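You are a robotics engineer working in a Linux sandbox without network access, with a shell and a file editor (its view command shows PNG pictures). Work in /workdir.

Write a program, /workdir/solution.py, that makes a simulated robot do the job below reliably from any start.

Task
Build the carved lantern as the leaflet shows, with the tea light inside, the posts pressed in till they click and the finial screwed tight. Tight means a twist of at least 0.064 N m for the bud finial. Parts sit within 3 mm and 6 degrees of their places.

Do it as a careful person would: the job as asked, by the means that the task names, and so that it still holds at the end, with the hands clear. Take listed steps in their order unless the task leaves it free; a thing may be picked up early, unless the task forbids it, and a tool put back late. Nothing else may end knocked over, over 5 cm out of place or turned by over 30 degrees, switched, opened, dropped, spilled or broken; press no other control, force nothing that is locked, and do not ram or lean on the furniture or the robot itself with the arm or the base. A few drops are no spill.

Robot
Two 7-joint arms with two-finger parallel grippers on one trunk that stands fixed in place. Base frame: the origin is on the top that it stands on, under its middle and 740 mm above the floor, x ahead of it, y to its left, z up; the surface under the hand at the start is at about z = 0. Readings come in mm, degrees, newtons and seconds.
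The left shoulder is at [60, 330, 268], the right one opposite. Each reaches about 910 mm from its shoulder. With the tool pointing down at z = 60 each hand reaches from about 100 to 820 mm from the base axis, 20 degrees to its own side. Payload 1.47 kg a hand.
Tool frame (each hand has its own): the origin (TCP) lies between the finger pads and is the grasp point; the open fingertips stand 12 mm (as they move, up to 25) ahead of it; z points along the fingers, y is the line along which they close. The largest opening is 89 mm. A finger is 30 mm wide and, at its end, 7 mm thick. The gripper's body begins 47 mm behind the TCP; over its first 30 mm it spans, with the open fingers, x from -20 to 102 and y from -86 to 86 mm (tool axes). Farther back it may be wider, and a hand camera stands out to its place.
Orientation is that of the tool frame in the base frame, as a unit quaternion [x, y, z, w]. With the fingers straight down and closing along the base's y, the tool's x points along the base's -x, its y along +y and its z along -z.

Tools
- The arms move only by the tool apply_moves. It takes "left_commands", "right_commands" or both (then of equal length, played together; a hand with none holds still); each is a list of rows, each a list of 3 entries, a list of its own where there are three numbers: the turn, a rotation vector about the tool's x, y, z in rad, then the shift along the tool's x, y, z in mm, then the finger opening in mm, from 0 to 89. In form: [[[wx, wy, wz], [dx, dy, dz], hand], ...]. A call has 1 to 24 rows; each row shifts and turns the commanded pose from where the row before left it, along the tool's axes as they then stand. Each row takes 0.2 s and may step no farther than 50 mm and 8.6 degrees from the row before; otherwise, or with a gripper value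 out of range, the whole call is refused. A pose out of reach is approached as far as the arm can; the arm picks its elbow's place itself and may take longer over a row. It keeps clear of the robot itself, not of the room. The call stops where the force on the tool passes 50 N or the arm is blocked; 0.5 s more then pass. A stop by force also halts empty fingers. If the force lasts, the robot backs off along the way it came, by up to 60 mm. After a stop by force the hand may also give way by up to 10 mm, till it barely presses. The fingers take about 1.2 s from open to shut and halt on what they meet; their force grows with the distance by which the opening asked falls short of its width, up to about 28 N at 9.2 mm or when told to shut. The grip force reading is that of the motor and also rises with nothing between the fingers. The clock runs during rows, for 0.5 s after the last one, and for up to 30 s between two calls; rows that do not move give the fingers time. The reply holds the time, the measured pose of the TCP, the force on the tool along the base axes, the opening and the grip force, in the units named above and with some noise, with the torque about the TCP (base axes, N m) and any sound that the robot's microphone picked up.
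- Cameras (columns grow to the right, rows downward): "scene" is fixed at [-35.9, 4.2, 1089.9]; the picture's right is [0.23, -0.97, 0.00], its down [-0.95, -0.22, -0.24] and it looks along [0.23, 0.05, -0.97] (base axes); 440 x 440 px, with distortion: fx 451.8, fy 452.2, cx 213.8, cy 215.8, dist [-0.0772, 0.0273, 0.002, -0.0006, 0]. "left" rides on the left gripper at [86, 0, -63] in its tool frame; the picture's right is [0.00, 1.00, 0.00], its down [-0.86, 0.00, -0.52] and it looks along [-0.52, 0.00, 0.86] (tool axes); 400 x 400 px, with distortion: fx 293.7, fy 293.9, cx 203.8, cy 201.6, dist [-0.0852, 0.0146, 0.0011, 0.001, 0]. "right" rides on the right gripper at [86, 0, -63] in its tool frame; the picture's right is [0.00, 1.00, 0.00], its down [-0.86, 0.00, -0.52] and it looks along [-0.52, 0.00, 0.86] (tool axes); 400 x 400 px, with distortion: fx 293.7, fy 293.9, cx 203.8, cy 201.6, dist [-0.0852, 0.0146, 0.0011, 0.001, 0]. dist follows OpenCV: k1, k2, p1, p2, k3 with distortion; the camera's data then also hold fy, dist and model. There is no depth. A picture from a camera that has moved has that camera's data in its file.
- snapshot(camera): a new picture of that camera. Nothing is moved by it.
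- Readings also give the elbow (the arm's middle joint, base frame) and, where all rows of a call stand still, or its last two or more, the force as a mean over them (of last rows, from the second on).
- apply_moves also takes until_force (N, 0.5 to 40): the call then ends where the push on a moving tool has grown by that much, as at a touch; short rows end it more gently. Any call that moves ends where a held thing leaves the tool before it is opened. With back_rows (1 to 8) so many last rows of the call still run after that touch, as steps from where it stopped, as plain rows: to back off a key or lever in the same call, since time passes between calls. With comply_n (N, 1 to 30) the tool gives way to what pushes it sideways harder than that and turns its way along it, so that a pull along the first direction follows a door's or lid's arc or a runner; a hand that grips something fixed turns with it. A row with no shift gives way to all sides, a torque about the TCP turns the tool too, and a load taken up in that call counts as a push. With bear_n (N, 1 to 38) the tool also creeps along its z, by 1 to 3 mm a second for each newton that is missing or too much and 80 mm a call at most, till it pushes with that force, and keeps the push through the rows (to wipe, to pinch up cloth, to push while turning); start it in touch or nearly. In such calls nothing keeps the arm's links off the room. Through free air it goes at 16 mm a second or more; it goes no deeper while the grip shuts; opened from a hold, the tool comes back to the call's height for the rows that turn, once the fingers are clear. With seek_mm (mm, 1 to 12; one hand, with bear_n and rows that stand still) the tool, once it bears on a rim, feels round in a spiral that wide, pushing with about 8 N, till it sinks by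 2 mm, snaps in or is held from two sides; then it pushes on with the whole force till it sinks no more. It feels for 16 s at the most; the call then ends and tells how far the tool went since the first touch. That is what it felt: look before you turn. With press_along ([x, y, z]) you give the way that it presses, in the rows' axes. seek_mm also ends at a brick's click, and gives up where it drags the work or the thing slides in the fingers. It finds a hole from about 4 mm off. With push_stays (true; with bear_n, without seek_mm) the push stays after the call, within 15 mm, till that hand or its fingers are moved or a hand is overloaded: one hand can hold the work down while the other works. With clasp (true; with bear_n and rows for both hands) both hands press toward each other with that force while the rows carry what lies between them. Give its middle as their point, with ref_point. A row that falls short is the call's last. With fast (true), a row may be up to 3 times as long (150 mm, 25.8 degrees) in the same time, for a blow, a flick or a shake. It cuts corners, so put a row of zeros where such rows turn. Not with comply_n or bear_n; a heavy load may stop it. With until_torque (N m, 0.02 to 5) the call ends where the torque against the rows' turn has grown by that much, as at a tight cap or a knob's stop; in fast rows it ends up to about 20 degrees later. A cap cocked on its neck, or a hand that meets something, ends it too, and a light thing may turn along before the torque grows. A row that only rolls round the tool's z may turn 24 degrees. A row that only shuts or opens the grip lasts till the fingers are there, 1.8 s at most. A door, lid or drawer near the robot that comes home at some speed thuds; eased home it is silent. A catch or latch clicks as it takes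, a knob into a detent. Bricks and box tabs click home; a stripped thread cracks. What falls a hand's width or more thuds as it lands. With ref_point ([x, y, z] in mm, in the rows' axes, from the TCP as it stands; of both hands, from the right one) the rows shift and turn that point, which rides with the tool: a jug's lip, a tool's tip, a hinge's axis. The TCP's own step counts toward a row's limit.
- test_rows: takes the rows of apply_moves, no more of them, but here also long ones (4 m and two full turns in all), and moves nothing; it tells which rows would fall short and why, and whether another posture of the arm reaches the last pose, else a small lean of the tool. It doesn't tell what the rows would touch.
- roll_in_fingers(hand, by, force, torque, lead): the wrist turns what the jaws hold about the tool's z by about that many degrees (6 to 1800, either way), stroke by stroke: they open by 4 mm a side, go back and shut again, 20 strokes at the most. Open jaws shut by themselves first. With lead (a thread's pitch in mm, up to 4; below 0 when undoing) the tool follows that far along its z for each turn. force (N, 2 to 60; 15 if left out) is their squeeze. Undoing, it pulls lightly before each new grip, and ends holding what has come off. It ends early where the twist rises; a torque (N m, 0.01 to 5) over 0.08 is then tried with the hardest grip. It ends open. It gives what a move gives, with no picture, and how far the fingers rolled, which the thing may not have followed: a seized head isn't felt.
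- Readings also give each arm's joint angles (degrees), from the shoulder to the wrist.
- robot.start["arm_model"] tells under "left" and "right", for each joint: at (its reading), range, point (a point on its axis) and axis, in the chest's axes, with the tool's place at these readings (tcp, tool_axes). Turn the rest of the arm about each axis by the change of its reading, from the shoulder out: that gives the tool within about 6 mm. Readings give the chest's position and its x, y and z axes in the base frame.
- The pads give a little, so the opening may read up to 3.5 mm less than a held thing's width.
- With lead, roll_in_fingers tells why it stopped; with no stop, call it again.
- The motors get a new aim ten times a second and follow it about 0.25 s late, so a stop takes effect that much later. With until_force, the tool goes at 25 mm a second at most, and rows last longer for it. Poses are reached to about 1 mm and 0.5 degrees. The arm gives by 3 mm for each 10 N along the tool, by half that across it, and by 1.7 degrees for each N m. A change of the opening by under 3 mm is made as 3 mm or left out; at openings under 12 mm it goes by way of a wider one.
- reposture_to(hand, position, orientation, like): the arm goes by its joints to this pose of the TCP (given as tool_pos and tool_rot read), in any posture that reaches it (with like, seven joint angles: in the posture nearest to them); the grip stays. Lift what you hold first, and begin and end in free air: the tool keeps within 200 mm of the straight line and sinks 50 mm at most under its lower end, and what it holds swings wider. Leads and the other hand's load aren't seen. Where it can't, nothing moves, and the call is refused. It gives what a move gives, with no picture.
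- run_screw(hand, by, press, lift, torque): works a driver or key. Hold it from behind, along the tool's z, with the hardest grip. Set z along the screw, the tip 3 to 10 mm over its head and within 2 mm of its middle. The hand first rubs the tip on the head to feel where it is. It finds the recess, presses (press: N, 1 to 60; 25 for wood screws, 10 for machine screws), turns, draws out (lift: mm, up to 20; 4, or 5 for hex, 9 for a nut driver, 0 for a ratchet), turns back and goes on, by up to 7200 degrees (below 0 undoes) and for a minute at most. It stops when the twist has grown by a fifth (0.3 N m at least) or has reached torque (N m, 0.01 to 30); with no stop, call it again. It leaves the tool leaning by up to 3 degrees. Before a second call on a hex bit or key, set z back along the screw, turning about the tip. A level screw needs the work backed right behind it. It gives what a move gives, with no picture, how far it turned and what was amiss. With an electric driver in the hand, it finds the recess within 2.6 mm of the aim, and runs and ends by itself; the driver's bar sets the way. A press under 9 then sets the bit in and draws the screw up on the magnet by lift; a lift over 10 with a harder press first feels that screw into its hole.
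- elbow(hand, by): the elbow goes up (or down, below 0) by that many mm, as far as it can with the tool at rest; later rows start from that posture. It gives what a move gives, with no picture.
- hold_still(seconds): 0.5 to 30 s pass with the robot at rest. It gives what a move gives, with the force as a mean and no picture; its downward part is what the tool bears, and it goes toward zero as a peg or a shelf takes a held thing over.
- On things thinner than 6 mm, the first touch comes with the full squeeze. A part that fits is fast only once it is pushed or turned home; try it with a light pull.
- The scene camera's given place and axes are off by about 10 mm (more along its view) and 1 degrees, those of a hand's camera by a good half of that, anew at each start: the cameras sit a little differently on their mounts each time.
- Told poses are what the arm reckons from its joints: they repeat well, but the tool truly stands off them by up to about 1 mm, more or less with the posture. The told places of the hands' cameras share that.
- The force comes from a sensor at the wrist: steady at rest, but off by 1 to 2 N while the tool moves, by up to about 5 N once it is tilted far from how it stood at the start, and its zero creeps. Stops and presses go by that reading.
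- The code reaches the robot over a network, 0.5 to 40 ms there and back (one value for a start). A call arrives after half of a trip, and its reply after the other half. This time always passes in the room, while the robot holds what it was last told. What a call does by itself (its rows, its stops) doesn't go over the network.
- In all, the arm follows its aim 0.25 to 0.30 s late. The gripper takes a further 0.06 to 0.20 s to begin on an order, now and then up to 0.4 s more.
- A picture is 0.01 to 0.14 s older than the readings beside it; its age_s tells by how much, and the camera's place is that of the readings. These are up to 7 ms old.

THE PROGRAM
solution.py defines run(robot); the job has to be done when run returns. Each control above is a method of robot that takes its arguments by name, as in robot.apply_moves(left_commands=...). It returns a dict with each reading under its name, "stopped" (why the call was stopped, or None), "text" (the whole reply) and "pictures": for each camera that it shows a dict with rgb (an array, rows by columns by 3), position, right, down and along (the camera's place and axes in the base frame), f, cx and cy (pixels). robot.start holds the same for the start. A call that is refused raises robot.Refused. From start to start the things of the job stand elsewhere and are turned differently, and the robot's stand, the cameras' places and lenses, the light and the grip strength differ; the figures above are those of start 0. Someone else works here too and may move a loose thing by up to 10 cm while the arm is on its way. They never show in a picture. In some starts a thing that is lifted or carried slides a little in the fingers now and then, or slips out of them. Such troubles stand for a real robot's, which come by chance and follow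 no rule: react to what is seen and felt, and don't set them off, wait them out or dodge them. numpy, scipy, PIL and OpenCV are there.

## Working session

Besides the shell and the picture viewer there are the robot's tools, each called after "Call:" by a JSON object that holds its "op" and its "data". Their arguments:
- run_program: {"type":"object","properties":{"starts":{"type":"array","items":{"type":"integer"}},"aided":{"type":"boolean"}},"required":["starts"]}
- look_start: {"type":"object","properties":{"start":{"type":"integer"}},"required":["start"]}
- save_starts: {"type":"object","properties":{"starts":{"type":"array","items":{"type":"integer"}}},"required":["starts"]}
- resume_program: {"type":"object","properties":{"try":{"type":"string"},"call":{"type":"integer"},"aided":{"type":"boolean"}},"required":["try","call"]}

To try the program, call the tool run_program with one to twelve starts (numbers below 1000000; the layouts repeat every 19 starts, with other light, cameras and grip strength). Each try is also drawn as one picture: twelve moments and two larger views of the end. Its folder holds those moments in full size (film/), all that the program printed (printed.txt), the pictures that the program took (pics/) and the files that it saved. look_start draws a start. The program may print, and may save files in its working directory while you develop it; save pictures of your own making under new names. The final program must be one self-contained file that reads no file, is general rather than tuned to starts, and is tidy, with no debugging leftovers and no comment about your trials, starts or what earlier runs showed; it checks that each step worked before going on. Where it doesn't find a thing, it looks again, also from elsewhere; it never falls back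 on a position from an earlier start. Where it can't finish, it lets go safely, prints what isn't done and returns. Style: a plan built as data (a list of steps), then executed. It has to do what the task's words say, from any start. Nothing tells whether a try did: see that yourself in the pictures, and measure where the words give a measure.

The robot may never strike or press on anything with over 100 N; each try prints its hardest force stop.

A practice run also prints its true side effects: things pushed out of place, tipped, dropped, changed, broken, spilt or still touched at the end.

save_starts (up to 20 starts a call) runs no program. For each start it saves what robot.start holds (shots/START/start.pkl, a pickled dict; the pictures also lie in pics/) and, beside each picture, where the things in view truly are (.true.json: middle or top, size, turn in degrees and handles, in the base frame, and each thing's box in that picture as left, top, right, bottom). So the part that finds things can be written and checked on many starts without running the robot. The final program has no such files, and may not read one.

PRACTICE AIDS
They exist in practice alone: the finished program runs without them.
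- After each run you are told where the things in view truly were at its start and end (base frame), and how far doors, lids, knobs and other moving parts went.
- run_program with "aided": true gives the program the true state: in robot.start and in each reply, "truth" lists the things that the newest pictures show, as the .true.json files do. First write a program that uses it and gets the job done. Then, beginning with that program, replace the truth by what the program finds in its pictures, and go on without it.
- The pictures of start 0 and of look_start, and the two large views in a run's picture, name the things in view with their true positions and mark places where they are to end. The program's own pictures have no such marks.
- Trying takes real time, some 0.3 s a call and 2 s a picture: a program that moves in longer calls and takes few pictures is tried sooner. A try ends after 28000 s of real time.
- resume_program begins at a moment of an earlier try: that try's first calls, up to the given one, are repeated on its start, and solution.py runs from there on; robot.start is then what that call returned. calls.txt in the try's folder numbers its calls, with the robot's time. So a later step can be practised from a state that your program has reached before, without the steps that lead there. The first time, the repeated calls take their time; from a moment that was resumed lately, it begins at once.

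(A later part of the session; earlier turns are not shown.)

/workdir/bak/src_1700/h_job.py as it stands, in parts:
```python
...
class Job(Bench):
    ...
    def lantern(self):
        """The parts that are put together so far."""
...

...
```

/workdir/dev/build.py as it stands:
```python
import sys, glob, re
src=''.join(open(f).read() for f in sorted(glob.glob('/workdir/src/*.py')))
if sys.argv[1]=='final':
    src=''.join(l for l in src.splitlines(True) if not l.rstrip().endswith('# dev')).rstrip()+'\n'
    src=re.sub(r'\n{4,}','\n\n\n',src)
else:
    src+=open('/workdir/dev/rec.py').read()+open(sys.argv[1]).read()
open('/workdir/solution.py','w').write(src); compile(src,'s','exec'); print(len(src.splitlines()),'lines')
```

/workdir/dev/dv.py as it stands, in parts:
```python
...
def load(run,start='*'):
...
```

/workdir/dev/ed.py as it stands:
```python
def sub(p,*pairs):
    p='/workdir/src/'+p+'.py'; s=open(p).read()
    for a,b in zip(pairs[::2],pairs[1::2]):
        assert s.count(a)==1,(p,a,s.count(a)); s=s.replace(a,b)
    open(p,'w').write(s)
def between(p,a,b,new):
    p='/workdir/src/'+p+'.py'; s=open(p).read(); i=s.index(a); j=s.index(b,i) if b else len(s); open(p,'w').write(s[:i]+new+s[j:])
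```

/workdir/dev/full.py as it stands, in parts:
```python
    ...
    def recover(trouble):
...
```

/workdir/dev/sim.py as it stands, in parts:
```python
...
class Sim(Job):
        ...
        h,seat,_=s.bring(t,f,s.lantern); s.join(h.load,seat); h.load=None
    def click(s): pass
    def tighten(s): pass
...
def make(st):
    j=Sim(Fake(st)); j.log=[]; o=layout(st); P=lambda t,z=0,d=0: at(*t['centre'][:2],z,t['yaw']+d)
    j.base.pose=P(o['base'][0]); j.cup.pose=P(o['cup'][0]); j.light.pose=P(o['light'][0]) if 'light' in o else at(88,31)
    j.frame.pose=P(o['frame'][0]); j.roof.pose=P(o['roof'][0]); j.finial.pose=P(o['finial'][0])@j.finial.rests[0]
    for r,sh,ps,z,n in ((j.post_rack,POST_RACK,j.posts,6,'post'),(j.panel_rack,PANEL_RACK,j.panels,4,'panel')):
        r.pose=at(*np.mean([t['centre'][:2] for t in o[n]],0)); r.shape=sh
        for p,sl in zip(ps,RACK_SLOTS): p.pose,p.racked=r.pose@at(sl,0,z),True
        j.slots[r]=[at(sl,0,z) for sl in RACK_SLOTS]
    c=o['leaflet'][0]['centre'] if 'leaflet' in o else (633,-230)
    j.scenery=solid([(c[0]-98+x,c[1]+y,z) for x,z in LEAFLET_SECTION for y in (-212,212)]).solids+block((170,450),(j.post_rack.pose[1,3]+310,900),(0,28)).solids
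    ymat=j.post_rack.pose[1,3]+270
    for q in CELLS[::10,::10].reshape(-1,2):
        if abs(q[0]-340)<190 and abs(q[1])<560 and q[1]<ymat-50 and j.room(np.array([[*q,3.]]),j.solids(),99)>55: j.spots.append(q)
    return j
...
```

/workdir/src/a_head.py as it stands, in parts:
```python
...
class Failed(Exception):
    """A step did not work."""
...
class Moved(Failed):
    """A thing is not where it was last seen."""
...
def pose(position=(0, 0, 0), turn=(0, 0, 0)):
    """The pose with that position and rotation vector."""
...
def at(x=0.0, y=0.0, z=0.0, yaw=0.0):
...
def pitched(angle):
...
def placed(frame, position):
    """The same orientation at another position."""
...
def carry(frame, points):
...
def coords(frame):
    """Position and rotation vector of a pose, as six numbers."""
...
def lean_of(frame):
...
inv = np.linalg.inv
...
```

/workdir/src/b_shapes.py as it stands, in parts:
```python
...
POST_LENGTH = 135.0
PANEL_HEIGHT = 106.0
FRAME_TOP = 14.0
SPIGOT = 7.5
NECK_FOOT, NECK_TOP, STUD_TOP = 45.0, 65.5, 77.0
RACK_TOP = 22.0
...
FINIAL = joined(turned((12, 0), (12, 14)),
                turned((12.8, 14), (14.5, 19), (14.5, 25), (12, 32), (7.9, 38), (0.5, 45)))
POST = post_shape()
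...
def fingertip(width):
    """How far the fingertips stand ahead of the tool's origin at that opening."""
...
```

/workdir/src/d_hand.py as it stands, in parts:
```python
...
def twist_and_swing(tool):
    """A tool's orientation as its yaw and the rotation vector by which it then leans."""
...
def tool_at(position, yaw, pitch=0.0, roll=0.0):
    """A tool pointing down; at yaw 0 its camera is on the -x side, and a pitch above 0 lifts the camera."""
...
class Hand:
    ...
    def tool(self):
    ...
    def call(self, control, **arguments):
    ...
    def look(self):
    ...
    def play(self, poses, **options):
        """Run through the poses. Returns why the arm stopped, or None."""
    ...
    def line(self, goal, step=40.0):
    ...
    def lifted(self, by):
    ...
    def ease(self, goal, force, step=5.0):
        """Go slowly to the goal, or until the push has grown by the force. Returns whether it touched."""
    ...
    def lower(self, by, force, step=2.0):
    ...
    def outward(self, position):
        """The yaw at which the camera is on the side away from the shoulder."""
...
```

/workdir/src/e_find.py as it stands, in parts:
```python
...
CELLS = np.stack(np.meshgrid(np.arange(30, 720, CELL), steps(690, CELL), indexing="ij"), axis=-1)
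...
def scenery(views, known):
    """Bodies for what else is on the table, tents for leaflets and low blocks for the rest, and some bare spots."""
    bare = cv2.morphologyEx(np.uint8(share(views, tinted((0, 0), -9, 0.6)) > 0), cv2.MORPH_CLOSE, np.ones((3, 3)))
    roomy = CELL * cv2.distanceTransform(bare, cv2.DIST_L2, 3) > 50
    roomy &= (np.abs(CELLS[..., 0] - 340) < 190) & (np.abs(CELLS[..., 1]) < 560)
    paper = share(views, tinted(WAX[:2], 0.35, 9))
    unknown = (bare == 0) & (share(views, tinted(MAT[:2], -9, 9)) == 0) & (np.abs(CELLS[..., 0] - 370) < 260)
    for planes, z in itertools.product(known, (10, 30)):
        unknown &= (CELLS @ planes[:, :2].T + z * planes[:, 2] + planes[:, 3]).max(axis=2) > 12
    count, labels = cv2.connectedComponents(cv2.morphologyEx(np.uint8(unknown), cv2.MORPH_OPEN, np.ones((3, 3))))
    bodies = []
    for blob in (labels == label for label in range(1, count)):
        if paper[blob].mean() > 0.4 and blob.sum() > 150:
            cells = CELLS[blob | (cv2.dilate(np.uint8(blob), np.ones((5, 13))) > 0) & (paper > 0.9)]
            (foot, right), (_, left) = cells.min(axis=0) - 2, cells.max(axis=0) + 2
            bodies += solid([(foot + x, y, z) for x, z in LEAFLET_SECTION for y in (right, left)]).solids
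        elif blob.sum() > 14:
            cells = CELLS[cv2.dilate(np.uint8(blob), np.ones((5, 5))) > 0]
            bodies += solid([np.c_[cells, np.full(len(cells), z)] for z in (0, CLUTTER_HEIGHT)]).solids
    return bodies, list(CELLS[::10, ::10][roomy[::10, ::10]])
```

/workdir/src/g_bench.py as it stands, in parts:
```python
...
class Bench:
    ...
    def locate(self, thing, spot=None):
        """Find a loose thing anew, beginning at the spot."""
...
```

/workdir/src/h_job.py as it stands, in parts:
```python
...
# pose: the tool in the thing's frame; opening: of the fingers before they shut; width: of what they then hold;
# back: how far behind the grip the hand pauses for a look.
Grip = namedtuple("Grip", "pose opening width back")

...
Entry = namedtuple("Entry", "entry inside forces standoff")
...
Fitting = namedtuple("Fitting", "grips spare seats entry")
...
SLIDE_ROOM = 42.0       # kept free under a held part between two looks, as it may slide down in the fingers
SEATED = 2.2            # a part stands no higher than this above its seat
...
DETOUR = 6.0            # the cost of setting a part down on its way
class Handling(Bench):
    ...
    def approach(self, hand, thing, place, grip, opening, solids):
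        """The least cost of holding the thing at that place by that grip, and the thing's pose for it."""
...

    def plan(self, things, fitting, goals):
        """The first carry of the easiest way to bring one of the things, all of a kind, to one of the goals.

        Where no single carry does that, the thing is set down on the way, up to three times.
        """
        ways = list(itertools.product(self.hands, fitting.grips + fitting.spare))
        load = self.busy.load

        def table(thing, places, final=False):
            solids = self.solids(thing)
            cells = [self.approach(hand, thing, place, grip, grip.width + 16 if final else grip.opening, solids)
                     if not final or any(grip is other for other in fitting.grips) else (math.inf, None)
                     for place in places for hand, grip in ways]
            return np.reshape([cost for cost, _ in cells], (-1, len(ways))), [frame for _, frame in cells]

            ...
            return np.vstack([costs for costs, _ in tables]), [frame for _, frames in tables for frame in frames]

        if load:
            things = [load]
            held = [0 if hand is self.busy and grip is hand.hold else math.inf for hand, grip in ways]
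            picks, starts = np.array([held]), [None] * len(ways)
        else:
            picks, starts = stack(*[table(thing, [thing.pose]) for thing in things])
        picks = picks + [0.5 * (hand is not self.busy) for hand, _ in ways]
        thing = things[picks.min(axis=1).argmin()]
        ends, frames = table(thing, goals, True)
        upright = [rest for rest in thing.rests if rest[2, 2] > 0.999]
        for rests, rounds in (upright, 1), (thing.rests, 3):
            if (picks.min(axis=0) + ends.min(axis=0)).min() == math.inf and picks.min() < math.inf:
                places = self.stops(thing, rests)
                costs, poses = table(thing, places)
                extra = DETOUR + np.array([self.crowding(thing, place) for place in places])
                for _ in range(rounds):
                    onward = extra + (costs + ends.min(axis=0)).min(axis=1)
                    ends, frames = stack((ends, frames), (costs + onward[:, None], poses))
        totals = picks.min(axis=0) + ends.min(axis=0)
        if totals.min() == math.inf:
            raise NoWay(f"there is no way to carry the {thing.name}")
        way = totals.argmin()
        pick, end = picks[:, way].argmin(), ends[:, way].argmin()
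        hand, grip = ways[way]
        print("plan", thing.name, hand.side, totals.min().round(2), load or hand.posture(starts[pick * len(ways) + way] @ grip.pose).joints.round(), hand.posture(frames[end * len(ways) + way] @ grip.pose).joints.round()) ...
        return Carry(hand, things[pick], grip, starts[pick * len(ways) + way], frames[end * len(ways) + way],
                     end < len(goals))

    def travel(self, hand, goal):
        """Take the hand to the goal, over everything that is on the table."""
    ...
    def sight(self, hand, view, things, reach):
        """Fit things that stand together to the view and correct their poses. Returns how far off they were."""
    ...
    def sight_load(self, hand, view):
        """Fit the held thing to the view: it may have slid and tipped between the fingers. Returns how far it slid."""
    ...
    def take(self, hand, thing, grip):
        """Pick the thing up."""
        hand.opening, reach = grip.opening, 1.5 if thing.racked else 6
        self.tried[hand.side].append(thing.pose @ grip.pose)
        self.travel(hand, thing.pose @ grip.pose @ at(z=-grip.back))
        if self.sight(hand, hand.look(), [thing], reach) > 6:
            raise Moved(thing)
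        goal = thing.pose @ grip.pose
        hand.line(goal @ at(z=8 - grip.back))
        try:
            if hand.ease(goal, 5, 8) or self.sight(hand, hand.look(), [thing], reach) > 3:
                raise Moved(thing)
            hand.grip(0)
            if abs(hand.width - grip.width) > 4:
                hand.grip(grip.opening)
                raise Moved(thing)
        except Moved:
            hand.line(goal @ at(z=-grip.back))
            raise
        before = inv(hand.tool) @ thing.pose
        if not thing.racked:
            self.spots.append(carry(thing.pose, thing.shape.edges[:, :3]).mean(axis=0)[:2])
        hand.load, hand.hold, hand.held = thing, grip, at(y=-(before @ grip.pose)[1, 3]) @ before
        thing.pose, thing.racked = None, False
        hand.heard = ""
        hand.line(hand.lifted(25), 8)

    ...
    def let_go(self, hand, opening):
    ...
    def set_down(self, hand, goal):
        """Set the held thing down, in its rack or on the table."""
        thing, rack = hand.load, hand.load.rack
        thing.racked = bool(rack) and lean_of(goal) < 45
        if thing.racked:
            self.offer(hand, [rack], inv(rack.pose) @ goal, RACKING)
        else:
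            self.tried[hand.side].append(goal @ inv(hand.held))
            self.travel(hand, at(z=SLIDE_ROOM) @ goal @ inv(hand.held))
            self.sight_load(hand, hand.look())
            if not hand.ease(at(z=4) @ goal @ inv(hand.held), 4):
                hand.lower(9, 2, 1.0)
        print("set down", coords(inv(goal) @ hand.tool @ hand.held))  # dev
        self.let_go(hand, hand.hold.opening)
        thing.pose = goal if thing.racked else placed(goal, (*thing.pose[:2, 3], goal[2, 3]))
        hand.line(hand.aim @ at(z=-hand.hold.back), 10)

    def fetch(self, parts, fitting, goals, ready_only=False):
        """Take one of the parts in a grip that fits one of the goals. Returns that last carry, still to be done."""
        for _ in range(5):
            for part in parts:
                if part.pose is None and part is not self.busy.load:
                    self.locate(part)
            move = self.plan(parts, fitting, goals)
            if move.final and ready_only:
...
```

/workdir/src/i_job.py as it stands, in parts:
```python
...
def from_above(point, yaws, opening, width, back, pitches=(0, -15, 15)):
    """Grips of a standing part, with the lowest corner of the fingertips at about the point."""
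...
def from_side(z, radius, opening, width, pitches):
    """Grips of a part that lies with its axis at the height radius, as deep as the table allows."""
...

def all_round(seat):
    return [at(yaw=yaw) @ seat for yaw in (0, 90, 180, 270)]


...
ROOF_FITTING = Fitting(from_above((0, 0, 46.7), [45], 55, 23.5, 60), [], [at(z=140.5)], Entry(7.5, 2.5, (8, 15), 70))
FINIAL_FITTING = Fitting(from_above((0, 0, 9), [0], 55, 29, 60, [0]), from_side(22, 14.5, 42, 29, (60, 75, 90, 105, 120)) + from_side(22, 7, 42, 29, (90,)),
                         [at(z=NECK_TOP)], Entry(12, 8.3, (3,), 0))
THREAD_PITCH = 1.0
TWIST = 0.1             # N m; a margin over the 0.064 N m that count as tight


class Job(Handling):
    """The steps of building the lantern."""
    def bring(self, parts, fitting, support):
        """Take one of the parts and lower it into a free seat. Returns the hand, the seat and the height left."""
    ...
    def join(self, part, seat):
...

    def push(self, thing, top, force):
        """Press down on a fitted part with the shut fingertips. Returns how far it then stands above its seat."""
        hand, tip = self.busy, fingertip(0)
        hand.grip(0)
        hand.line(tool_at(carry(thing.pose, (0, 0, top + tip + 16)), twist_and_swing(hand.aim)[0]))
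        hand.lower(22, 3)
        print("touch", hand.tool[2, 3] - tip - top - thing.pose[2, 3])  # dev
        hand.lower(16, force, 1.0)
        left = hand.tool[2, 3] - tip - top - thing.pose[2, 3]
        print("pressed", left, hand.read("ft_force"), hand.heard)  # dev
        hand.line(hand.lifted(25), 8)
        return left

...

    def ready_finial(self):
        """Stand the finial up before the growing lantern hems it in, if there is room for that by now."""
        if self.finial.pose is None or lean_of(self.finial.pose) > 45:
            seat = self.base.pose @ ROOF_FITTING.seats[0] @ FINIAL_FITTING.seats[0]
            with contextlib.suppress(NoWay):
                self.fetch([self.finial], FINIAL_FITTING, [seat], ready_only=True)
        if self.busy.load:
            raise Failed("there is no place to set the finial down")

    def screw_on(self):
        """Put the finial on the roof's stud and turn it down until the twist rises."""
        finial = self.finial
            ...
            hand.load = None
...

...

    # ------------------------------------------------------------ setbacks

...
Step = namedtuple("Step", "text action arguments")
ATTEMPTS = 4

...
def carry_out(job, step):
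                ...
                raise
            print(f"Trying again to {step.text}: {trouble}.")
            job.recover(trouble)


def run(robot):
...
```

```bash
cd /workdir; n=$(grep -n "===== 21\|screw the finial" runs/021_start5/log.txt | head -1 | cut -d: -f1); tail -n +$n runs/021_start5/log.txt | sed -e 's/J\[[^]]*\]//; s/ \+/ /g' | cut -c1-330 | awk 'NR>12' | head -60; grep -h "^touch\|^pressed" runs/021_start[56]/log.txt | cut -c1-60 | tr '\n' ';'
```

```text
557 snap right # 97
sight finial follow [-0.32 -0.32 0.07 0. 0. 0. ] 0.62 48 | [-0.45 -0.33 0.04 0. 0. 0. ] 0.66 51 SHIFT
558 t763.6 apply r [ 510. -419.2 33.4] y164.8 [-0.13 0.1 ] F[0.4, -0.4, 0.4] T[0.05, 0.07, 0.0] w28.4 g21.9 J7 -1.4 el531 
559 t765.0 apply r [ 510.6 -418.8 59.1] y164.8 [-0.13 0.1 ] F[0.6, -0.4, 0.4] T[0.04, 0.1, 0.0] w28.4 g21.9 J7 -0.1 el540 
560 test every row is in reach
561 t769.7 apply r [227.9 -32.2 294. ] y-127.5 [-0.36 0.31] F[0.8, -0.7, -0.3] T[0.09, 0.11, 0.0] w28.4 g21.5 J7 -0.2 el550 
562 t770.7 apply r [228.5 -31.3 293. ] y-127.5 [ 0. -0.] F[0.5, -0.1, 0.1] T[0.0, 0.07, 0.0] w28.4 g21.7 J7 0.0 el550 
563 snap right # 98
load follow [ 0.09 0.03 -0.19 -0. -0. 0. ] 0.82 53 | [ 0.59 -0.01 -0.56 -0. -0. 0. ] 0.82 53 
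 slide 13.0 [-3.6 -0.17 17.95 -0. -0. 0. ] 0.41 28
 slide 26.0 [-4.29 0.1 18.98 -0. -0. 0. ] 0.36 25
sight roof follow [-0.08 -0.17 -0.08 0. 0. 0.1 ] 0.82 169 | [-0.05 -0.18 -0.08 0. 0. 0.44] 0.82 169 
564 t773.1 apply r [228.8 -31.2 258.1] y-127.5 [ 0. -0.] F[0.0, -0.3, 0.3] T[0.04, 0.0, 0.01] w28.4 g21.7 J7 0.0 el551 {'until_force': 4} 
565 snap right # 99
load follow [ 0.07 -0.03 -0.08 -0. 0. 0. ] 0.78 51 | [ 0.43 -0.06 -0.31 -0. 0. 0. ] 0.77 50 
 slide 13.0 [-3.13 -0.27 17.39 -0. 0. 0. ] 0.35 24
 slide 26.0 [-5.66 -0.45 20.81 -0. 0. 0. ] 0.36 27
sight roof follow [ 0.11 -0.41 -0.12 0. 0. 0.11] 0.8 122 | [ 0.12 -0.44 -0.11 0. 0. 0.13] 0.8 121 
566 t774.0 apply r [228.8 -31.3 258.4] y-127.5 [ 0. -0.] F[-0.2, -0.2, 0.2] T[0.02, -0.03, 0.01] w28.4 g21.9 J7 0.0 el551 
offer (0, 0)
567 t774.9 apply r [227.9 -31.9 252.6] y-127.5 [ 0. -0.] F[-0.1, -0.1, -0.4] T[0.01, -0.01, 0.01] w28.4 g21.4 J7 0.0 el551 {'until_force': 4} 
568 t777.4 apply r [228.5 -32. 245.5] y-127.5 [ 0. -0.] F[-0.3, -0.2, 0.8] T[0.01, -0.04, 0.0] w28.4 g22.0 J7 0.0 el552 {'until_force': 3} ['TOUCH']
569 snap right # 100
load follow [ 0.07 0.04 -0.09 -0. 0. 0. ] 0.72 47 | [ 0.6 -0.02 -0.45 -0. 0. 0. ] 0.8 52 SHIFT
 slide 13.0 [-4.82 -0.03 19.83 -0. 0. 0. ] 0.38 27
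 slide 26.0 [-4.82 -0.03 19.83 -0. 0. 0. ] 0.38 27
 at [-0.52 -0.05 6.99 0.13 -0.1 -0.07]
 at [-0.52 -0.05 6.99 0.13 -0.1 -0.07]
 at [-0.52 -0.05 6.99 0.13 -0.1 -0.07]
 at [-0.52 -0.05 6.99 0.13 -0.1 -0.07]
570 t778.5 apply r [228.5 -32. 245.5] y-127.5 [ 0. -0.] F[-0.1, -0.3, 0.6] T[0.03, -0.01, 0.0] w28.4 g21.5 J7 0.0 el552 {'until_force': 3} ['TOUCH']
 at [-0.52 -0.05 6.99 0.13 -0.1 -0.07]
 at [-0.52 -0.05 6.99 0.13 -0.1 -0.07]
571 t844.1 roll_ r [228.4 -30.9 240.4] y51.8 [ 0. -0.] F[0.3, 0.1, 0.2] T[-0.02, 0.04, 0.0] w42.4 g0.0 J7 157.9 el500 {'by': 1080, 'lead': 1.0, 'torque': 0.1} ['fingers rolled: 1080.0', 'strokes: 7']
572 snap right # 101
rise finial follow [ 0. -0.62 -0.11 0. 0. 0. ] 0.38 29 | [-0.02 -0.62 -0.13 0. 0. 0. ] 0.38 29 
rolled None -0.1111658334228025
573 t845.0 apply r [229. -32.2 239.7] y51.8 [ 0. -0.] F[0.4, -0.2, 0.0] T[0.02, 0.07, 0.0] w42.4 g0.0 J7 157.8 el500 
574 t906.3 roll_ r [228.1 -31.7 236.8] y41.6 [-0.61 -0.63] F[0.4, 0.0, -0.2] T[-0.02, 0.05, 0.0] w42.4 g0.0 J7 168.0 el497 {'by': 1080, 'lead': 1.0, 'torque': 0.1} ['fingers rolled: 910.0', 'strokes: 6']
575 snap right # 102
rise finial follow [ 0.02 -0.57 0.18 0. 0. 0. ] 0.75 58 | [ 0.04 -0.57 0.2 0. 0. 0. ] 0.75 58 
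rolled None 0.17512555668830032
576 t907.2 apply r [229. -32.1 239.9] y41.5 [0.08 0.21] F[0.8, -0.2, -0.1] T[0.01, 0.11, 0.0] w42.4 g0.2 J7 167.9 el501 
577 t932.3 roll_ r [229.3 -32.4 239.2] y103.6 [ 0.07 -0.09] F[0.2, -0.4, 0.1] T[0.04, 0.04, 0.0] w42.4 g0.1 J7 114.7 el529 {'by': 1080, 'lead': 1.0, 'torque': 0.1} ['fingers rolled: 139.0', 'strokes: 3', 'stopped: the twist at the wrist rose to the torque asked for']
578 snap right # 103
rise finial follow [-0.14 0.33 0.32 0. 0. 0. ] 0.78 59 | [-0.08 0.38 0.43 0. 0. 0. ] 0.75 57 
rolled the twist at the wrist rose to the torque asked for 0.31798819014250057
579 t933.1 apply r [228.6 -31.3 240.2] y103.6 [ 0.07 -0.09] F[0.6, -0.4, 0.2] T[0.04, 0.09, 0.0] w42.4 g0.0 J7 114.8 el530 
580 t933.9 apply r [228.6 -31.4 240.2] y103.6 [ 0.07 -0.09] F[0.4, -0.4, 0.3] T[0.04, 0.06, 0.0] w42.4 g0.0 J7 114.8 el530 
== state 580 next 22
===== 22 twist the finial tight
581 t938.1 apply r [228.1 -31.6 240.1] y-119.3 [-0.41 -0.02] F[0.3, -0.3, 0.0] T[0.02, 0.05, 0.0] w42.4 g0.2 J7 -8.8 el552 
582 t939.6 hold_ r [228.1 -31.5 240.2] y-119.5 [-0.41 -0.02] F[0.3, -0.4, 0.1] T[0.04, 0.04, 0.01] w42.4 g0.0 J7 -8.7 el552 {'seconds': 1.0} 
583 t940.8 apply r [228.1 -31.6 240.3] y-119.5 [-0.41 -0.02] F[0.5, -0.6, 0.5] T[0.03, 0.02, 0.0] w28.8 g22.0 J7 -8.7 el552 
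584 t941.5 apply r [228.3 -31.6 240.3] y-119.9 [-0.41 -0.03] F[0.1, -0.5, 0.0] T[0.06, -0.01, 0.08] w28.8 g21.9 J7 -8.3 el552 
585 t943.0 hold_ r [228.4 -31.6 240.3] y-120.0 [-0.41 -0.03] F[-0.1, -0.3, -0.3] T[0.02, 0.01, 0.08] w28.8 g21.8 J7 -8.2 el552 {'seconds': 1.0} 
586 t943.8 apply r [228.3 -31.5 240.3] y-121.2 [-0.41 -0.03] F[0.5, -0.2, 0.0] T[0.04, 0.09, 0.05] w28.8 g22.1 J7 -7.1 el552 
587 t945.3 hold_ r [228.3 -31.5 240.3] y-121.2 [-0.41 -0.03] F[0.4, -0.3, 0.3] T[0.02, 0.08, 0.06] w28.8 g22.5 J7 -7.0 el552 {'seconds': 1.0} 
588 t946.1 apply r [228.4 -31.5 240.3] y-122.1 [-0.41 -0.03] F[0.9, -0.6, 0.0] T[0.05, 0.06, 0.09] w28.8 g22.1 J7 -6.3 el552 
589 t947.6 hold_ r [228.3 -31.5 240.3] y-122.1 [-0.41 -0.03] F[1.0, -0.7, 0.2] T[0.04, 0.08, 0.08] w28.8 g22.1 J7 -6.2 el552 {'seconds': 1.0} 
touch 1.695808189919724;pressed 0.4958081899197353 [0.1 0.5 1.3] heard: snap;touch 1.8872561888507597;pressed 0.5872561888507768 [ 0.6 -0.3  0.3] heard: snap;touch 1.8908942513712965;pressed 0.5908942513713136 [0.1 1.1 1.3] heard: snap;touch 1.7189535818366828;pressed 0.9189535818366714 [-0.7  1.4  1.8] heard: snap;touch 0.9911153878059373;pressed -0.10888461219405698 [0.6 1.4 1.3] heard: snap;touch 0.9584844161497763;pressed -0.04151558385022369 [0.2 0.4 0.8] heard: snap;touch 0.8845210402986918;pressed -0.3154789597012968 [0.4 0.8 1.2] heard: snap;touch 0.9893171275992074;pressed -0.11068287240078689 [0.5 0.4 0.9] heard: snap;
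```

```bash
cd /workdir; ls runs/021_start5 | grep -v state_ ; cat runs/021_start5/printed.txt | cut -c1-300; cat dev/st.py dev/lg.sh; python3 - <<'E'
import pickle
f=open('/workdir/runs/021_start6/shots.pk','rb'); L=[]
while True:
    try: L.append(pickle.load(f))
    except EOFError: break
for p in (L[-5],L[-1]):
    print(p['name'])
    for t in p['truth']: print('  ',t['name'],t['centre'],t['yaw'],t.get('tilt'))
E
```

```text
calls.txt
film
film.png
log.txt
pics
printed.txt
shots.pk
solution.py
! c482 s19 put the top frame on t: the top frame is not where it was
BUILT 594 calls 1684 s
import re,sys,glob
import numpy as np
for f in sorted(glob.glob(f'/workdir/runs/{int(sys.argv[1]):03d}_start*/log.txt'),key=lambda f:int(re.findall(r'start(\d+)',f)[0])):
    L=open(f).read().splitlines(); out=[]; step=''; n=0; offers={}; rises=[]; low=[]
    for i,l in enumerate(L):
        if re.match(r'\d+ ',l): n=int(l.split()[0])
        if l.startswith('====='): step=l.split()[1]
        if l.startswith('load'):
            v=[(np.array(a.split(),float),float(s)) for a,s in re.findall(r'\[([^]]*)\] ([\d.]+)',l)]
            best=v[1] if 'SHIFT' in l else v[0]; k=i+1
            while k<len(L) and L[k].startswith('   slide'):
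                a,s=re.findall(r'\[([^]]*)\] ([\d.]+)',L[k])[0]; k+=1
                if float(s)>best[1]+0.1: best=(np.array(a.split(),float),float(s))
            if np.abs(best[0]).max()>1.5: out.append(f"s{step}c{n}{best[0][[0,2,4]].round(1)}@{best[1]}")
            elif best[1]<0.6: low.append(f"s{step}c{n}@{best[1]}")
        if l.startswith('offer'): offers[step]=offers.get(step,0)+1
        if l.startswith('RISE'): rises.append(round(float(l.split()[-1]),1))
    print(f.split('/')[-2],'slides',*out,'| lowfit',*low,'| reoffers',{k:v for k,v in offers.items() if v>1},'| rise',*rises)
#!/bin/bash
# lg.sh RUN START FROM TO [width]: log lines between two calls
f=/workdir/runs/$(printf %03d $1)_start$2/log.txt
awk -v a=$3 -v b=$4 '/^[0-9]+ /{n=$1} n>=a && n<=b' $f | sed -E "s/ T\[[^]]*\]//; s/ +/ /g; s/\[ /[/g; s/ ?\]/]/g; s/ apply//; s/hand out of reach, approached as far as the arm can/OOR/; s/until_force/uf/; s/'position'.*'like'/like/; s/([0-9]\.[0-9][0-9])[0-9]+/\1/g; s/<<run_path[^ ]* object at [^ ]*/LOAD/; s/every row is in reach/ok/; s/^([0-9]+) t[0-9.]+/\1/" | grep -v -E '^ ?(slide|at \[)|^Trying' | cut -c1-${5:-230}
c522 s21 screw the finial on
   lantern base [272.0, 19.0, 13.0] -125.0 0
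   brass candle cup [271.0, 20.0, 29.0] 87.0 0
   battery tea light [272.0, 20.0, 49.0] 70.0 0
   pierced panel [298.0, 57.0, 79.0] -35.0 0
   pierced panel [245.0, -18.0, 79.0] -35.0 0
   pierced panel [309.0, -8.0, 79.0] -125.0 0
   pierced panel [234.0, 46.0, 79.0] -125.0 0
   top frame [272.0, 20.0, 141.0] -35.0 0
   lantern roof [272.0, 19.0, 179.0] 55.0 0
   grooved post [283.0, -45.0, 78.0] -36.0 0
   grooved post [261.0, 83.0, 78.0] -126.0 0
   grooved post [208.0, 8.0, 78.0] -125.0 0
   grooved post [336.0, 30.0, 78.0] -125.0 0
   bud finial [271.0, 19.0, 246.0] -134.0 0
   round petal [224.0, 488.0, 10.0] 97.0 0
   round petal [289.0, 488.0, 10.0] -81.0 0
c535 s21 screw the finial on
   lantern base [272.0, 20.0, 13.0] -129.0 0
   brass candle cup [272.0, 21.0, 29.0] 84.0 0
   battery tea light [272.0, 21.0, 49.0] 67.0 0
   pierced panel [301.0, 56.0, 79.0] -38.0 0
   pierced panel [243.0, -16.0, 79.0] -39.0 0
   pierced panel [309.0, -9.0, 79.0] -129.0 0
   pierced panel [236.0, 49.0, 79.0] -128.0 0
   top frame [272.0, 20.0, 141.0] -39.0 0
   lantern roof [272.0, 20.0, 179.0] 50.0 0
   grooved post [280.0, -44.0, 78.0] -39.0 0
   grooved post [265.0, 85.0, 78.0] -129.0 0
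   grooved post [208.0, 13.0, 78.0] -129.0 0
   grooved post [337.0, 27.0, 78.0] -129.0 0
   bud finial [272.0, 20.0, 229.0] -138.0 0
   round petal [224.0, 548.0, 10.0] 101.0 0
   round petal [224.0, 488.0, 10.0] 97.0 0
```

```bash
cd /workdir/dev; python3 - <<'E'
from ed import *
# skewed grips
sub('h_job','''# back: how far behind the grip the hand pauses for a look.
Grip = namedtuple("Grip", "pose opening width back")''','''# back: how far behind the grip the hand pauses for a look; rough: whether the thing may turn as the fingers shut.
Grip = namedtuple("Grip", "pose opening width back rough", defaults=[False])''')
sub('h_job','''        picks = picks + [0.5 * (hand is not self.busy) for hand, _ in ways]
''','''        picks = picks + [0.5 * (hand is not self.busy) + 2 * DETOUR * grip.rough for hand, grip in ways]
''')
sub('h_job','''            cells = [self.approach(hand, thing, place, grip, grip.width + 16 if final else grip.opening, solids)
                     if not final or any(grip is other for other in fitting.grips) else (math.inf, None)
                     for place in places for hand, grip in ways]
''','''            cells = [self.approach(hand, thing, place, grip, grip.width + 16 if final else grip.opening, solids)
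                     if not final or any(grip is other for other in fitting.grips) else (math.inf, None)
                     for place in places for hand, grip in ways]
''')
sub('h_job','''            if abs(hand.width - grip.width) > 4:''','''            if abs(hand.width - grip.width) > 4 + 2 * grip.rough:''')
sub('h_job','''            self.travel(hand, at(z=SLIDE_ROOM) @ goal @ inv(hand.held))
            self.sight_load(hand, hand.look())
            if not hand.ease(at(z=4) @ goal @ inv(hand.held), 4):
                hand.lower(9, 2, 1.0)
        print("set down", coords(inv(goal) @ hand.tool @ hand.held))  # dev
        self.let_go(hand, hand.hold.opening)
        thing.pose = goal if thing.racked else placed(goal, (*thing.pose[:2, 3], goal[2, 3]))
        hand.line(hand.aim @ at(z=-hand.hold.back), 10)
''','''            self.travel(hand, at(z=SLIDE_ROOM) @ goal @ inv(hand.held))
            self.sight_load(hand, hand.look())
            if not hand.ease(at(z=4) @ goal @ inv(hand.held), 4):
                hand.lower(9, 2, 1.0)
            self.sight_load(hand, hand.look())
        print("set down", coords(inv(goal) @ hand.tool @ hand.held))  # dev
        if (hand.tool @ hand.held)[2, 3] > goal[2, 3] + 5:
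            hand.line(hand.lifted(SLIDE_ROOM), 15)
            raise Failed(f"something is in the way of setting the {thing.name} down")
        self.let_go(hand, hand.hold.opening)
        thing.pose = goal if racking else placed(goal, (*thing.pose[:2, 3], goal[2, 3]))
        thing.racked = racking
        hand.line(hand.aim @ at(z=-hand.hold.back), 10)
        if hand.hold.rough:
            self.locate(thing, thing.pose[:2, 3])
''')
sub('h_job','''        thing.racked = bool(rack) and lean_of(goal) < 45
        if thing.racked:
''','''        racking = bool(rack) and lean_of(goal) < 45
        if racking:
''')
sub('i_job','''def all_round(seat):''','''def askew(grip, width):
    """Rough grips for cramped places: the hand is turned against the lying part."""
    return [Grip(grip.pose @ at(yaw=yaw), width + 24, width, grip.back, True) for yaw in (-35, 35)]


def all_round(seat):''')
sub('i_job','''FINIAL_FITTING = Fitting(from_above((0, 0, 9), [0], 55, 29, 60, [0]), from_side(22, 14.5, 42, 29, (60, 75, 90, 105, 120)) + from_side(22, 7, 42, 29, (90,)),
                         [at(z=NECK_TOP)], Entry(12, 8.3, (3,), 0))
THREAD_PITCH = 1.0
TWIST = 0.1             # N m; a margin over the 0.064 N m that count as tight
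''','''FINIAL_FITTING = Fitting(from_above((0, 0, 9), [0], 55, 29, 60, [0]),
                         from_side(22, 14.5, 42, 29, (60, 75, 90, 105, 120)) + from_side(22, 7, 42, 29, [90])
                         + askew(from_side(22, 14.5, 42, 29, [90])[0], 33),
                         [at(z=NECK_TOP)], Entry(12, 8.3, (3,), 0))
THREAD_PITCH = 1.0
SNUG, TIGHT = 0.07, 0.1         # N m; the second has a margin over the 0.064 N m that count as tight
''')
between('i_job','    def push(self','    def ready_finial','''    def feel(self, part, top):
        """Touch the top of a fitted part with the shut fingertips. Returns how far it stands above its seat."""
        hand, level = self.busy, part.pose[2, 3] + top + fingertip(0)
        hand.grip(0)
        hand.line(tool_at((*part.pose[:2, 3], level + 16), twist_and_swing(hand.aim)[0]))
        if not hand.lower(22, 3):
            hand.line(hand.lifted(25))
            raise Moved(part)
        print("touch", hand.tool[2, 3] - level)  # dev
        return hand.tool[2, 3] - level

    def click(self):
        """Press the newest post home."""
        hand = self.busy
        for force in (26, 32, 38):
            self.feel(self.lantern[-1], POST_LENGTH)
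            hand.lower(16, force, 1.0)
            hand.line(hand.lifted(25), 8)
            if "snap" in hand.heard or "click" in hand.heard:
                return
        raise Failed("the post did not click")

''')
between('i_job','    def screw_on(self','    # ------------------------------------------------------------ setbacks','''    def straddle(self):
        """Bring the open fingers down round the finial on its stud."""
        hand, spot = self.busy, carry(self.finial.pose, (0, 0, 35))
        goal, hand.opening = tool_at(spot, hand.outward(spot)), 44
        self.travel(hand, at(z=55) @ goal)
        self.sight(hand, hand.look(), [part for part in self.lantern if part is not self.finial], 6)
        self.finial.pose = self.base.pose @ self.finial.seat
        goal = placed(goal, carry(self.finial.pose, (0, 0, 35)))
        if hand.ease(goal, 4):
            hand.line(at(z=55) @ goal)
            raise Moved(self.finial)

    def screw_on(self):
        """Put the finial on the roof's stud and turn it down until the twist rises."""
        finial = self.finial
        if finial.seat is None:
            hand, seat, left = self.bring([finial], FINIAL_FITTING, [self.roof])
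            if left > FINIAL_FITTING.entry.inside:
                raise Failed("the finial is not on the stud")
            seat, self.base.pose = self.roof.seat @ seat, self.roof.pose @ inv(self.roof.seat)
            self.join(finial, seat)
            hand.load = None
        else:
            self.straddle()
        hand = self.busy
        for _ in range(3):
            reply = hand.call("roll_in_fingers", hand=hand.side, by=1080, lead=THREAD_PITCH, torque=SNUG)
            hand.aim, hand.opening = hand.tool, 44
            level = max(hand.tool[2, 3], finial.pose[2, 3] + 33)
            hand.line(tool_at((*finial.pose[:2, 3], level), twist_and_swing(hand.aim)[0]))
            if reply["stopped"]:
                break
        hand.line(hand.lifted(55), 15)
        left = self.feel(finial, FINIAL_LENGTH)
        hand.line(hand.lifted(25), 8)
        if left > SEATED:
            raise Failed("the finial is not screwed down")

    def tighten(self):
        """Twist the finial a degree at a time until the wrist shows that it is tight."""
        hand = self.busy
        self.straddle()
        zero = hand.twist()
        hand.grip(0)
        for _ in range(40):
            hand.play([hand.aim @ at(yaw=1.0)])
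            twist = hand.twist() - zero
            if twist >= TIGHT:
                break
        hand.grip(44)
        drift = hand.twist() - zero
        print("twist", twist, drift)  # dev
        hand.line(hand.lifted(55), 15)
        if twist - max(drift, 0) < (TIGHT + SNUG) / 2:
            raise Failed("the finial is not tight")

''')
sub('i_job','''            print(f"Trying again to {step.text}: {trouble}.")
            job.recover(trouble)
''','''            print(f"Trying again to {step.text}: {trouble}.")
            with contextlib.suppress(Failed):
                job.recover(trouble)
''','ATTEMPTS = 4','ATTEMPTS = 8')
sub('b_shapes','''FRAME_TOP = 14.0
''','''FRAME_TOP = 14.0
FINIAL_LENGTH = 45.0
''','(7.9, 38), (0.5, 45)','(7.9, 38), (0.5, FINIAL_LENGTH)')
sub('e_find','(np.abs(CELLS[..., 1]) < 560)','(np.abs(CELLS[..., 1]) < 520)')
E
sed -i 's/abs(q\[1\])<560/abs(q[1])<520/' sim.py; sed -i 's/    def click(s): pass/    def click(s): pass\n    def locate(s,*a): pass/' sim.py
python3 build.py full.py; python3 sim.py 1 9 16
```

```text
1762 lines
1 6s cupL22>L5 ligR27>R6 posL18>L40 posL39>L40 posL22>L11 posL17>L11 panR8>R16 panR35>R16 panR8>R16 panL39>L16 fraL69(591)>L20 rooL80>L40 FAIL:e finial
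9 51s cupR20>R5 ligL13>L6 posL18>L21 posL59>L26 posL6>L41 posL15>L11 panL8>L16 panR8>R16 panR35>R16 panR45>R16 fraR37>R20 rooL74>L40 finL15*>L39 finL39*>L44(621)* finR65>R11
16 40s cupR33>R5(157) ligL24>L6 posR18>R24 posR18>R18 posR18>R18 posL66>L11 panR8>R16 panR35>R16 panR8>R16(158) panR42>R16(157) fraR40*>R18* rooR80>R40 finR49>R27 finR24*>R42* finR53>R11
```

```bash
cd /workdir/dev; python3 k9.py 1 finial | sed 's/np.float64//g' | tail -5;  python3 k10.py 1 finial | sed 's/np.float64//g' | tail -4
```

```text
l -25.0 [ -0. -30.] [ -68.  -21. -150.] 329 up (372, (18.0), (44.0), (144.0)) inf hand -1 arm 25 sq inf
l 155.0 [-0. -0.] [ -1.  32. -21.] 393 up (499, (-0.0), (80.0), (-21.0)) 0.6 hand -12 arm 12 sq inf
l -25.0 [-0. -0.] [ -1.  32. 159.] 393 up (499, (-0.0), (80.0), (159.0)) inf hand -12 arm 12 sq inf
l -170.0 [-0. -0.] [-2. 32. 15.] 392 up (499, (-0.0), (80.0), (15.0)) 0.6 hand -18 arm 11 sq inf
l 120.0 [ 0. -0.] [ -3.  32. -54.] 392 up (499, (-1.0), (80.0), (-54.0)) 0.6 hand -38 arm 10 sq inf
l -25.0 [-15.  -0.] [ 17.  44. 141.] 424 up (524, (13.0), (88.0), (150.0)) 4.7 hand 2 arm 25 sq inf
l -25.0 [15. -0.] [ -31.   29. -171.] 378 up (476, (-16.0), (74.0), (171.0)) inf hand -23 arm 14 sq inf
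r 155.0 [-15.  -0.] [ 4. 57. 75.] 646 up (635, (4.0), (78.0), (75.0)) inf hand -23 arm 9 sq inf
r -25.0 [15. -0.] [   4.   57. -105.] 646 up (635, (4.0), (78.0), (-105.0)) inf hand -23 arm 9 sq inf
```

```bash
cd /workdir/dev; python3 - <<'E'
from ed import *
sub('i_job','''def askew(grip, width):''','''def askew(grips, width):''','''grip.back, True) for yaw in (-35, 35)]''','''grip.back, True)
            for grip in grips for yaw in (-35, 35)]''','askew(from_side(22, 14.5, 42, 29, [90])[0], 33)','askew(from_side(22, 14.5, 42, 29, [90]), 33)')
E
python3 build.py full.py; python3 sim.py 1;  python3 k9.py 1 finial | sed 's/np.float64//g' | tail -4
```

```text
1763 lines
1 6s cupL22>L5 ligR27>R6 posL18>L40 posL39>L40 posL22>L11 posL17>L11 panR8>R16 panR35>R16 panR8>R16 panL39>L16 fraL69(591)>L20 rooL80>L40 FAIL:e finial
l -170.0 [-0. -0.] [-2. 32. 15.] 392 up (499, (-0.0), (80.0), (15.0)) 0.6 hand -18 arm 11 sq inf
l 120.0 [ 0. -0.] [ -3.  32. -54.] 392 up (499, (-1.0), (80.0), (-54.0)) 0.6 hand -38 arm 10 sq inf
l 10.0 [-0. -0.] [  -2.   32. -165.] 392 up (499, (-0.0), (80.0), (-165.0)) inf hand -18 arm 11 sq inf
l -60.0 [-0. -0.] [ -3.  32. 126.] 392 up (499, (-1.0), (80.0), (126.0)) 1.8 hand 2 arm 10 sq inf
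```

```bash
cd /workdir/dev; python3 - <<'E'
from ed import *
between('i_job','def askew','def all_round','''def askew(z, width):
    """Rough grips for cramped places: the hand is turned against the lying part."""
    return [Grip(tool_at((0, 0, z), 0, side) @ at(yaw=yaw) @ pitched(pitch) @ at(z=8.5 - fingertip(width)),
                 width + 24, width, 55, True)
            for side in (90, -90) for yaw in (-35, 35) for pitch in (-15, 0, 15)]


''')
sub('i_job','askew(from_side(22, 14.5, 42, 29, [90]), 33)','askew(22, 33)')
sub('h_job','''def plan(self, things, fitting, goals):''','''def plan(self, things, fitting, goals, rough=False):''',
'''up to three times.
''','''up to three times.
        Rough grips are the last resort.
''',
'''        ways = list(itertools.product(self.hands, fitting.grips + fitting.spare))
''','''        ways = [(hand, grip) for hand in self.hands for grip in fitting.grips + fitting.spare if rough or not grip.rough]
''',''' + 2 * DETOUR * grip.rough for hand, grip in ways]''',''' for hand, _ in ways]''',
'''        if totals.min() == math.inf:
''','''        if totals.min() == math.inf:
            if not rough and any(grip.rough for grip in fitting.spare):
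                return self.plan(things, fitting, goals, True)
''')
E
python3 build.py full.py; python3 sim.py 1 9
```

```text
1767 lines
1 22s cupL22>L5 ligR27>R6 finL20*>L24(607)* finR34*>R99(566)* posL18>L40 posL39>L40 posL22>L11 posL17>L11 panR8>R16 panR35>R16 panR8>R16 panL39>L16 fraL69(591)>L20 rooL80>L40 finR99>R11
9 88s cupR20>R5 ligL13>L6 posL18>L21 posL59>L26 posL6>L41 posL15>L11 panL8>L16 panR8>R16 panR35>R16 panR45>R16 fraR37>R20 rooL74>L40 finL15*>L39 finL39*>L44(621)* finR65>R11
```

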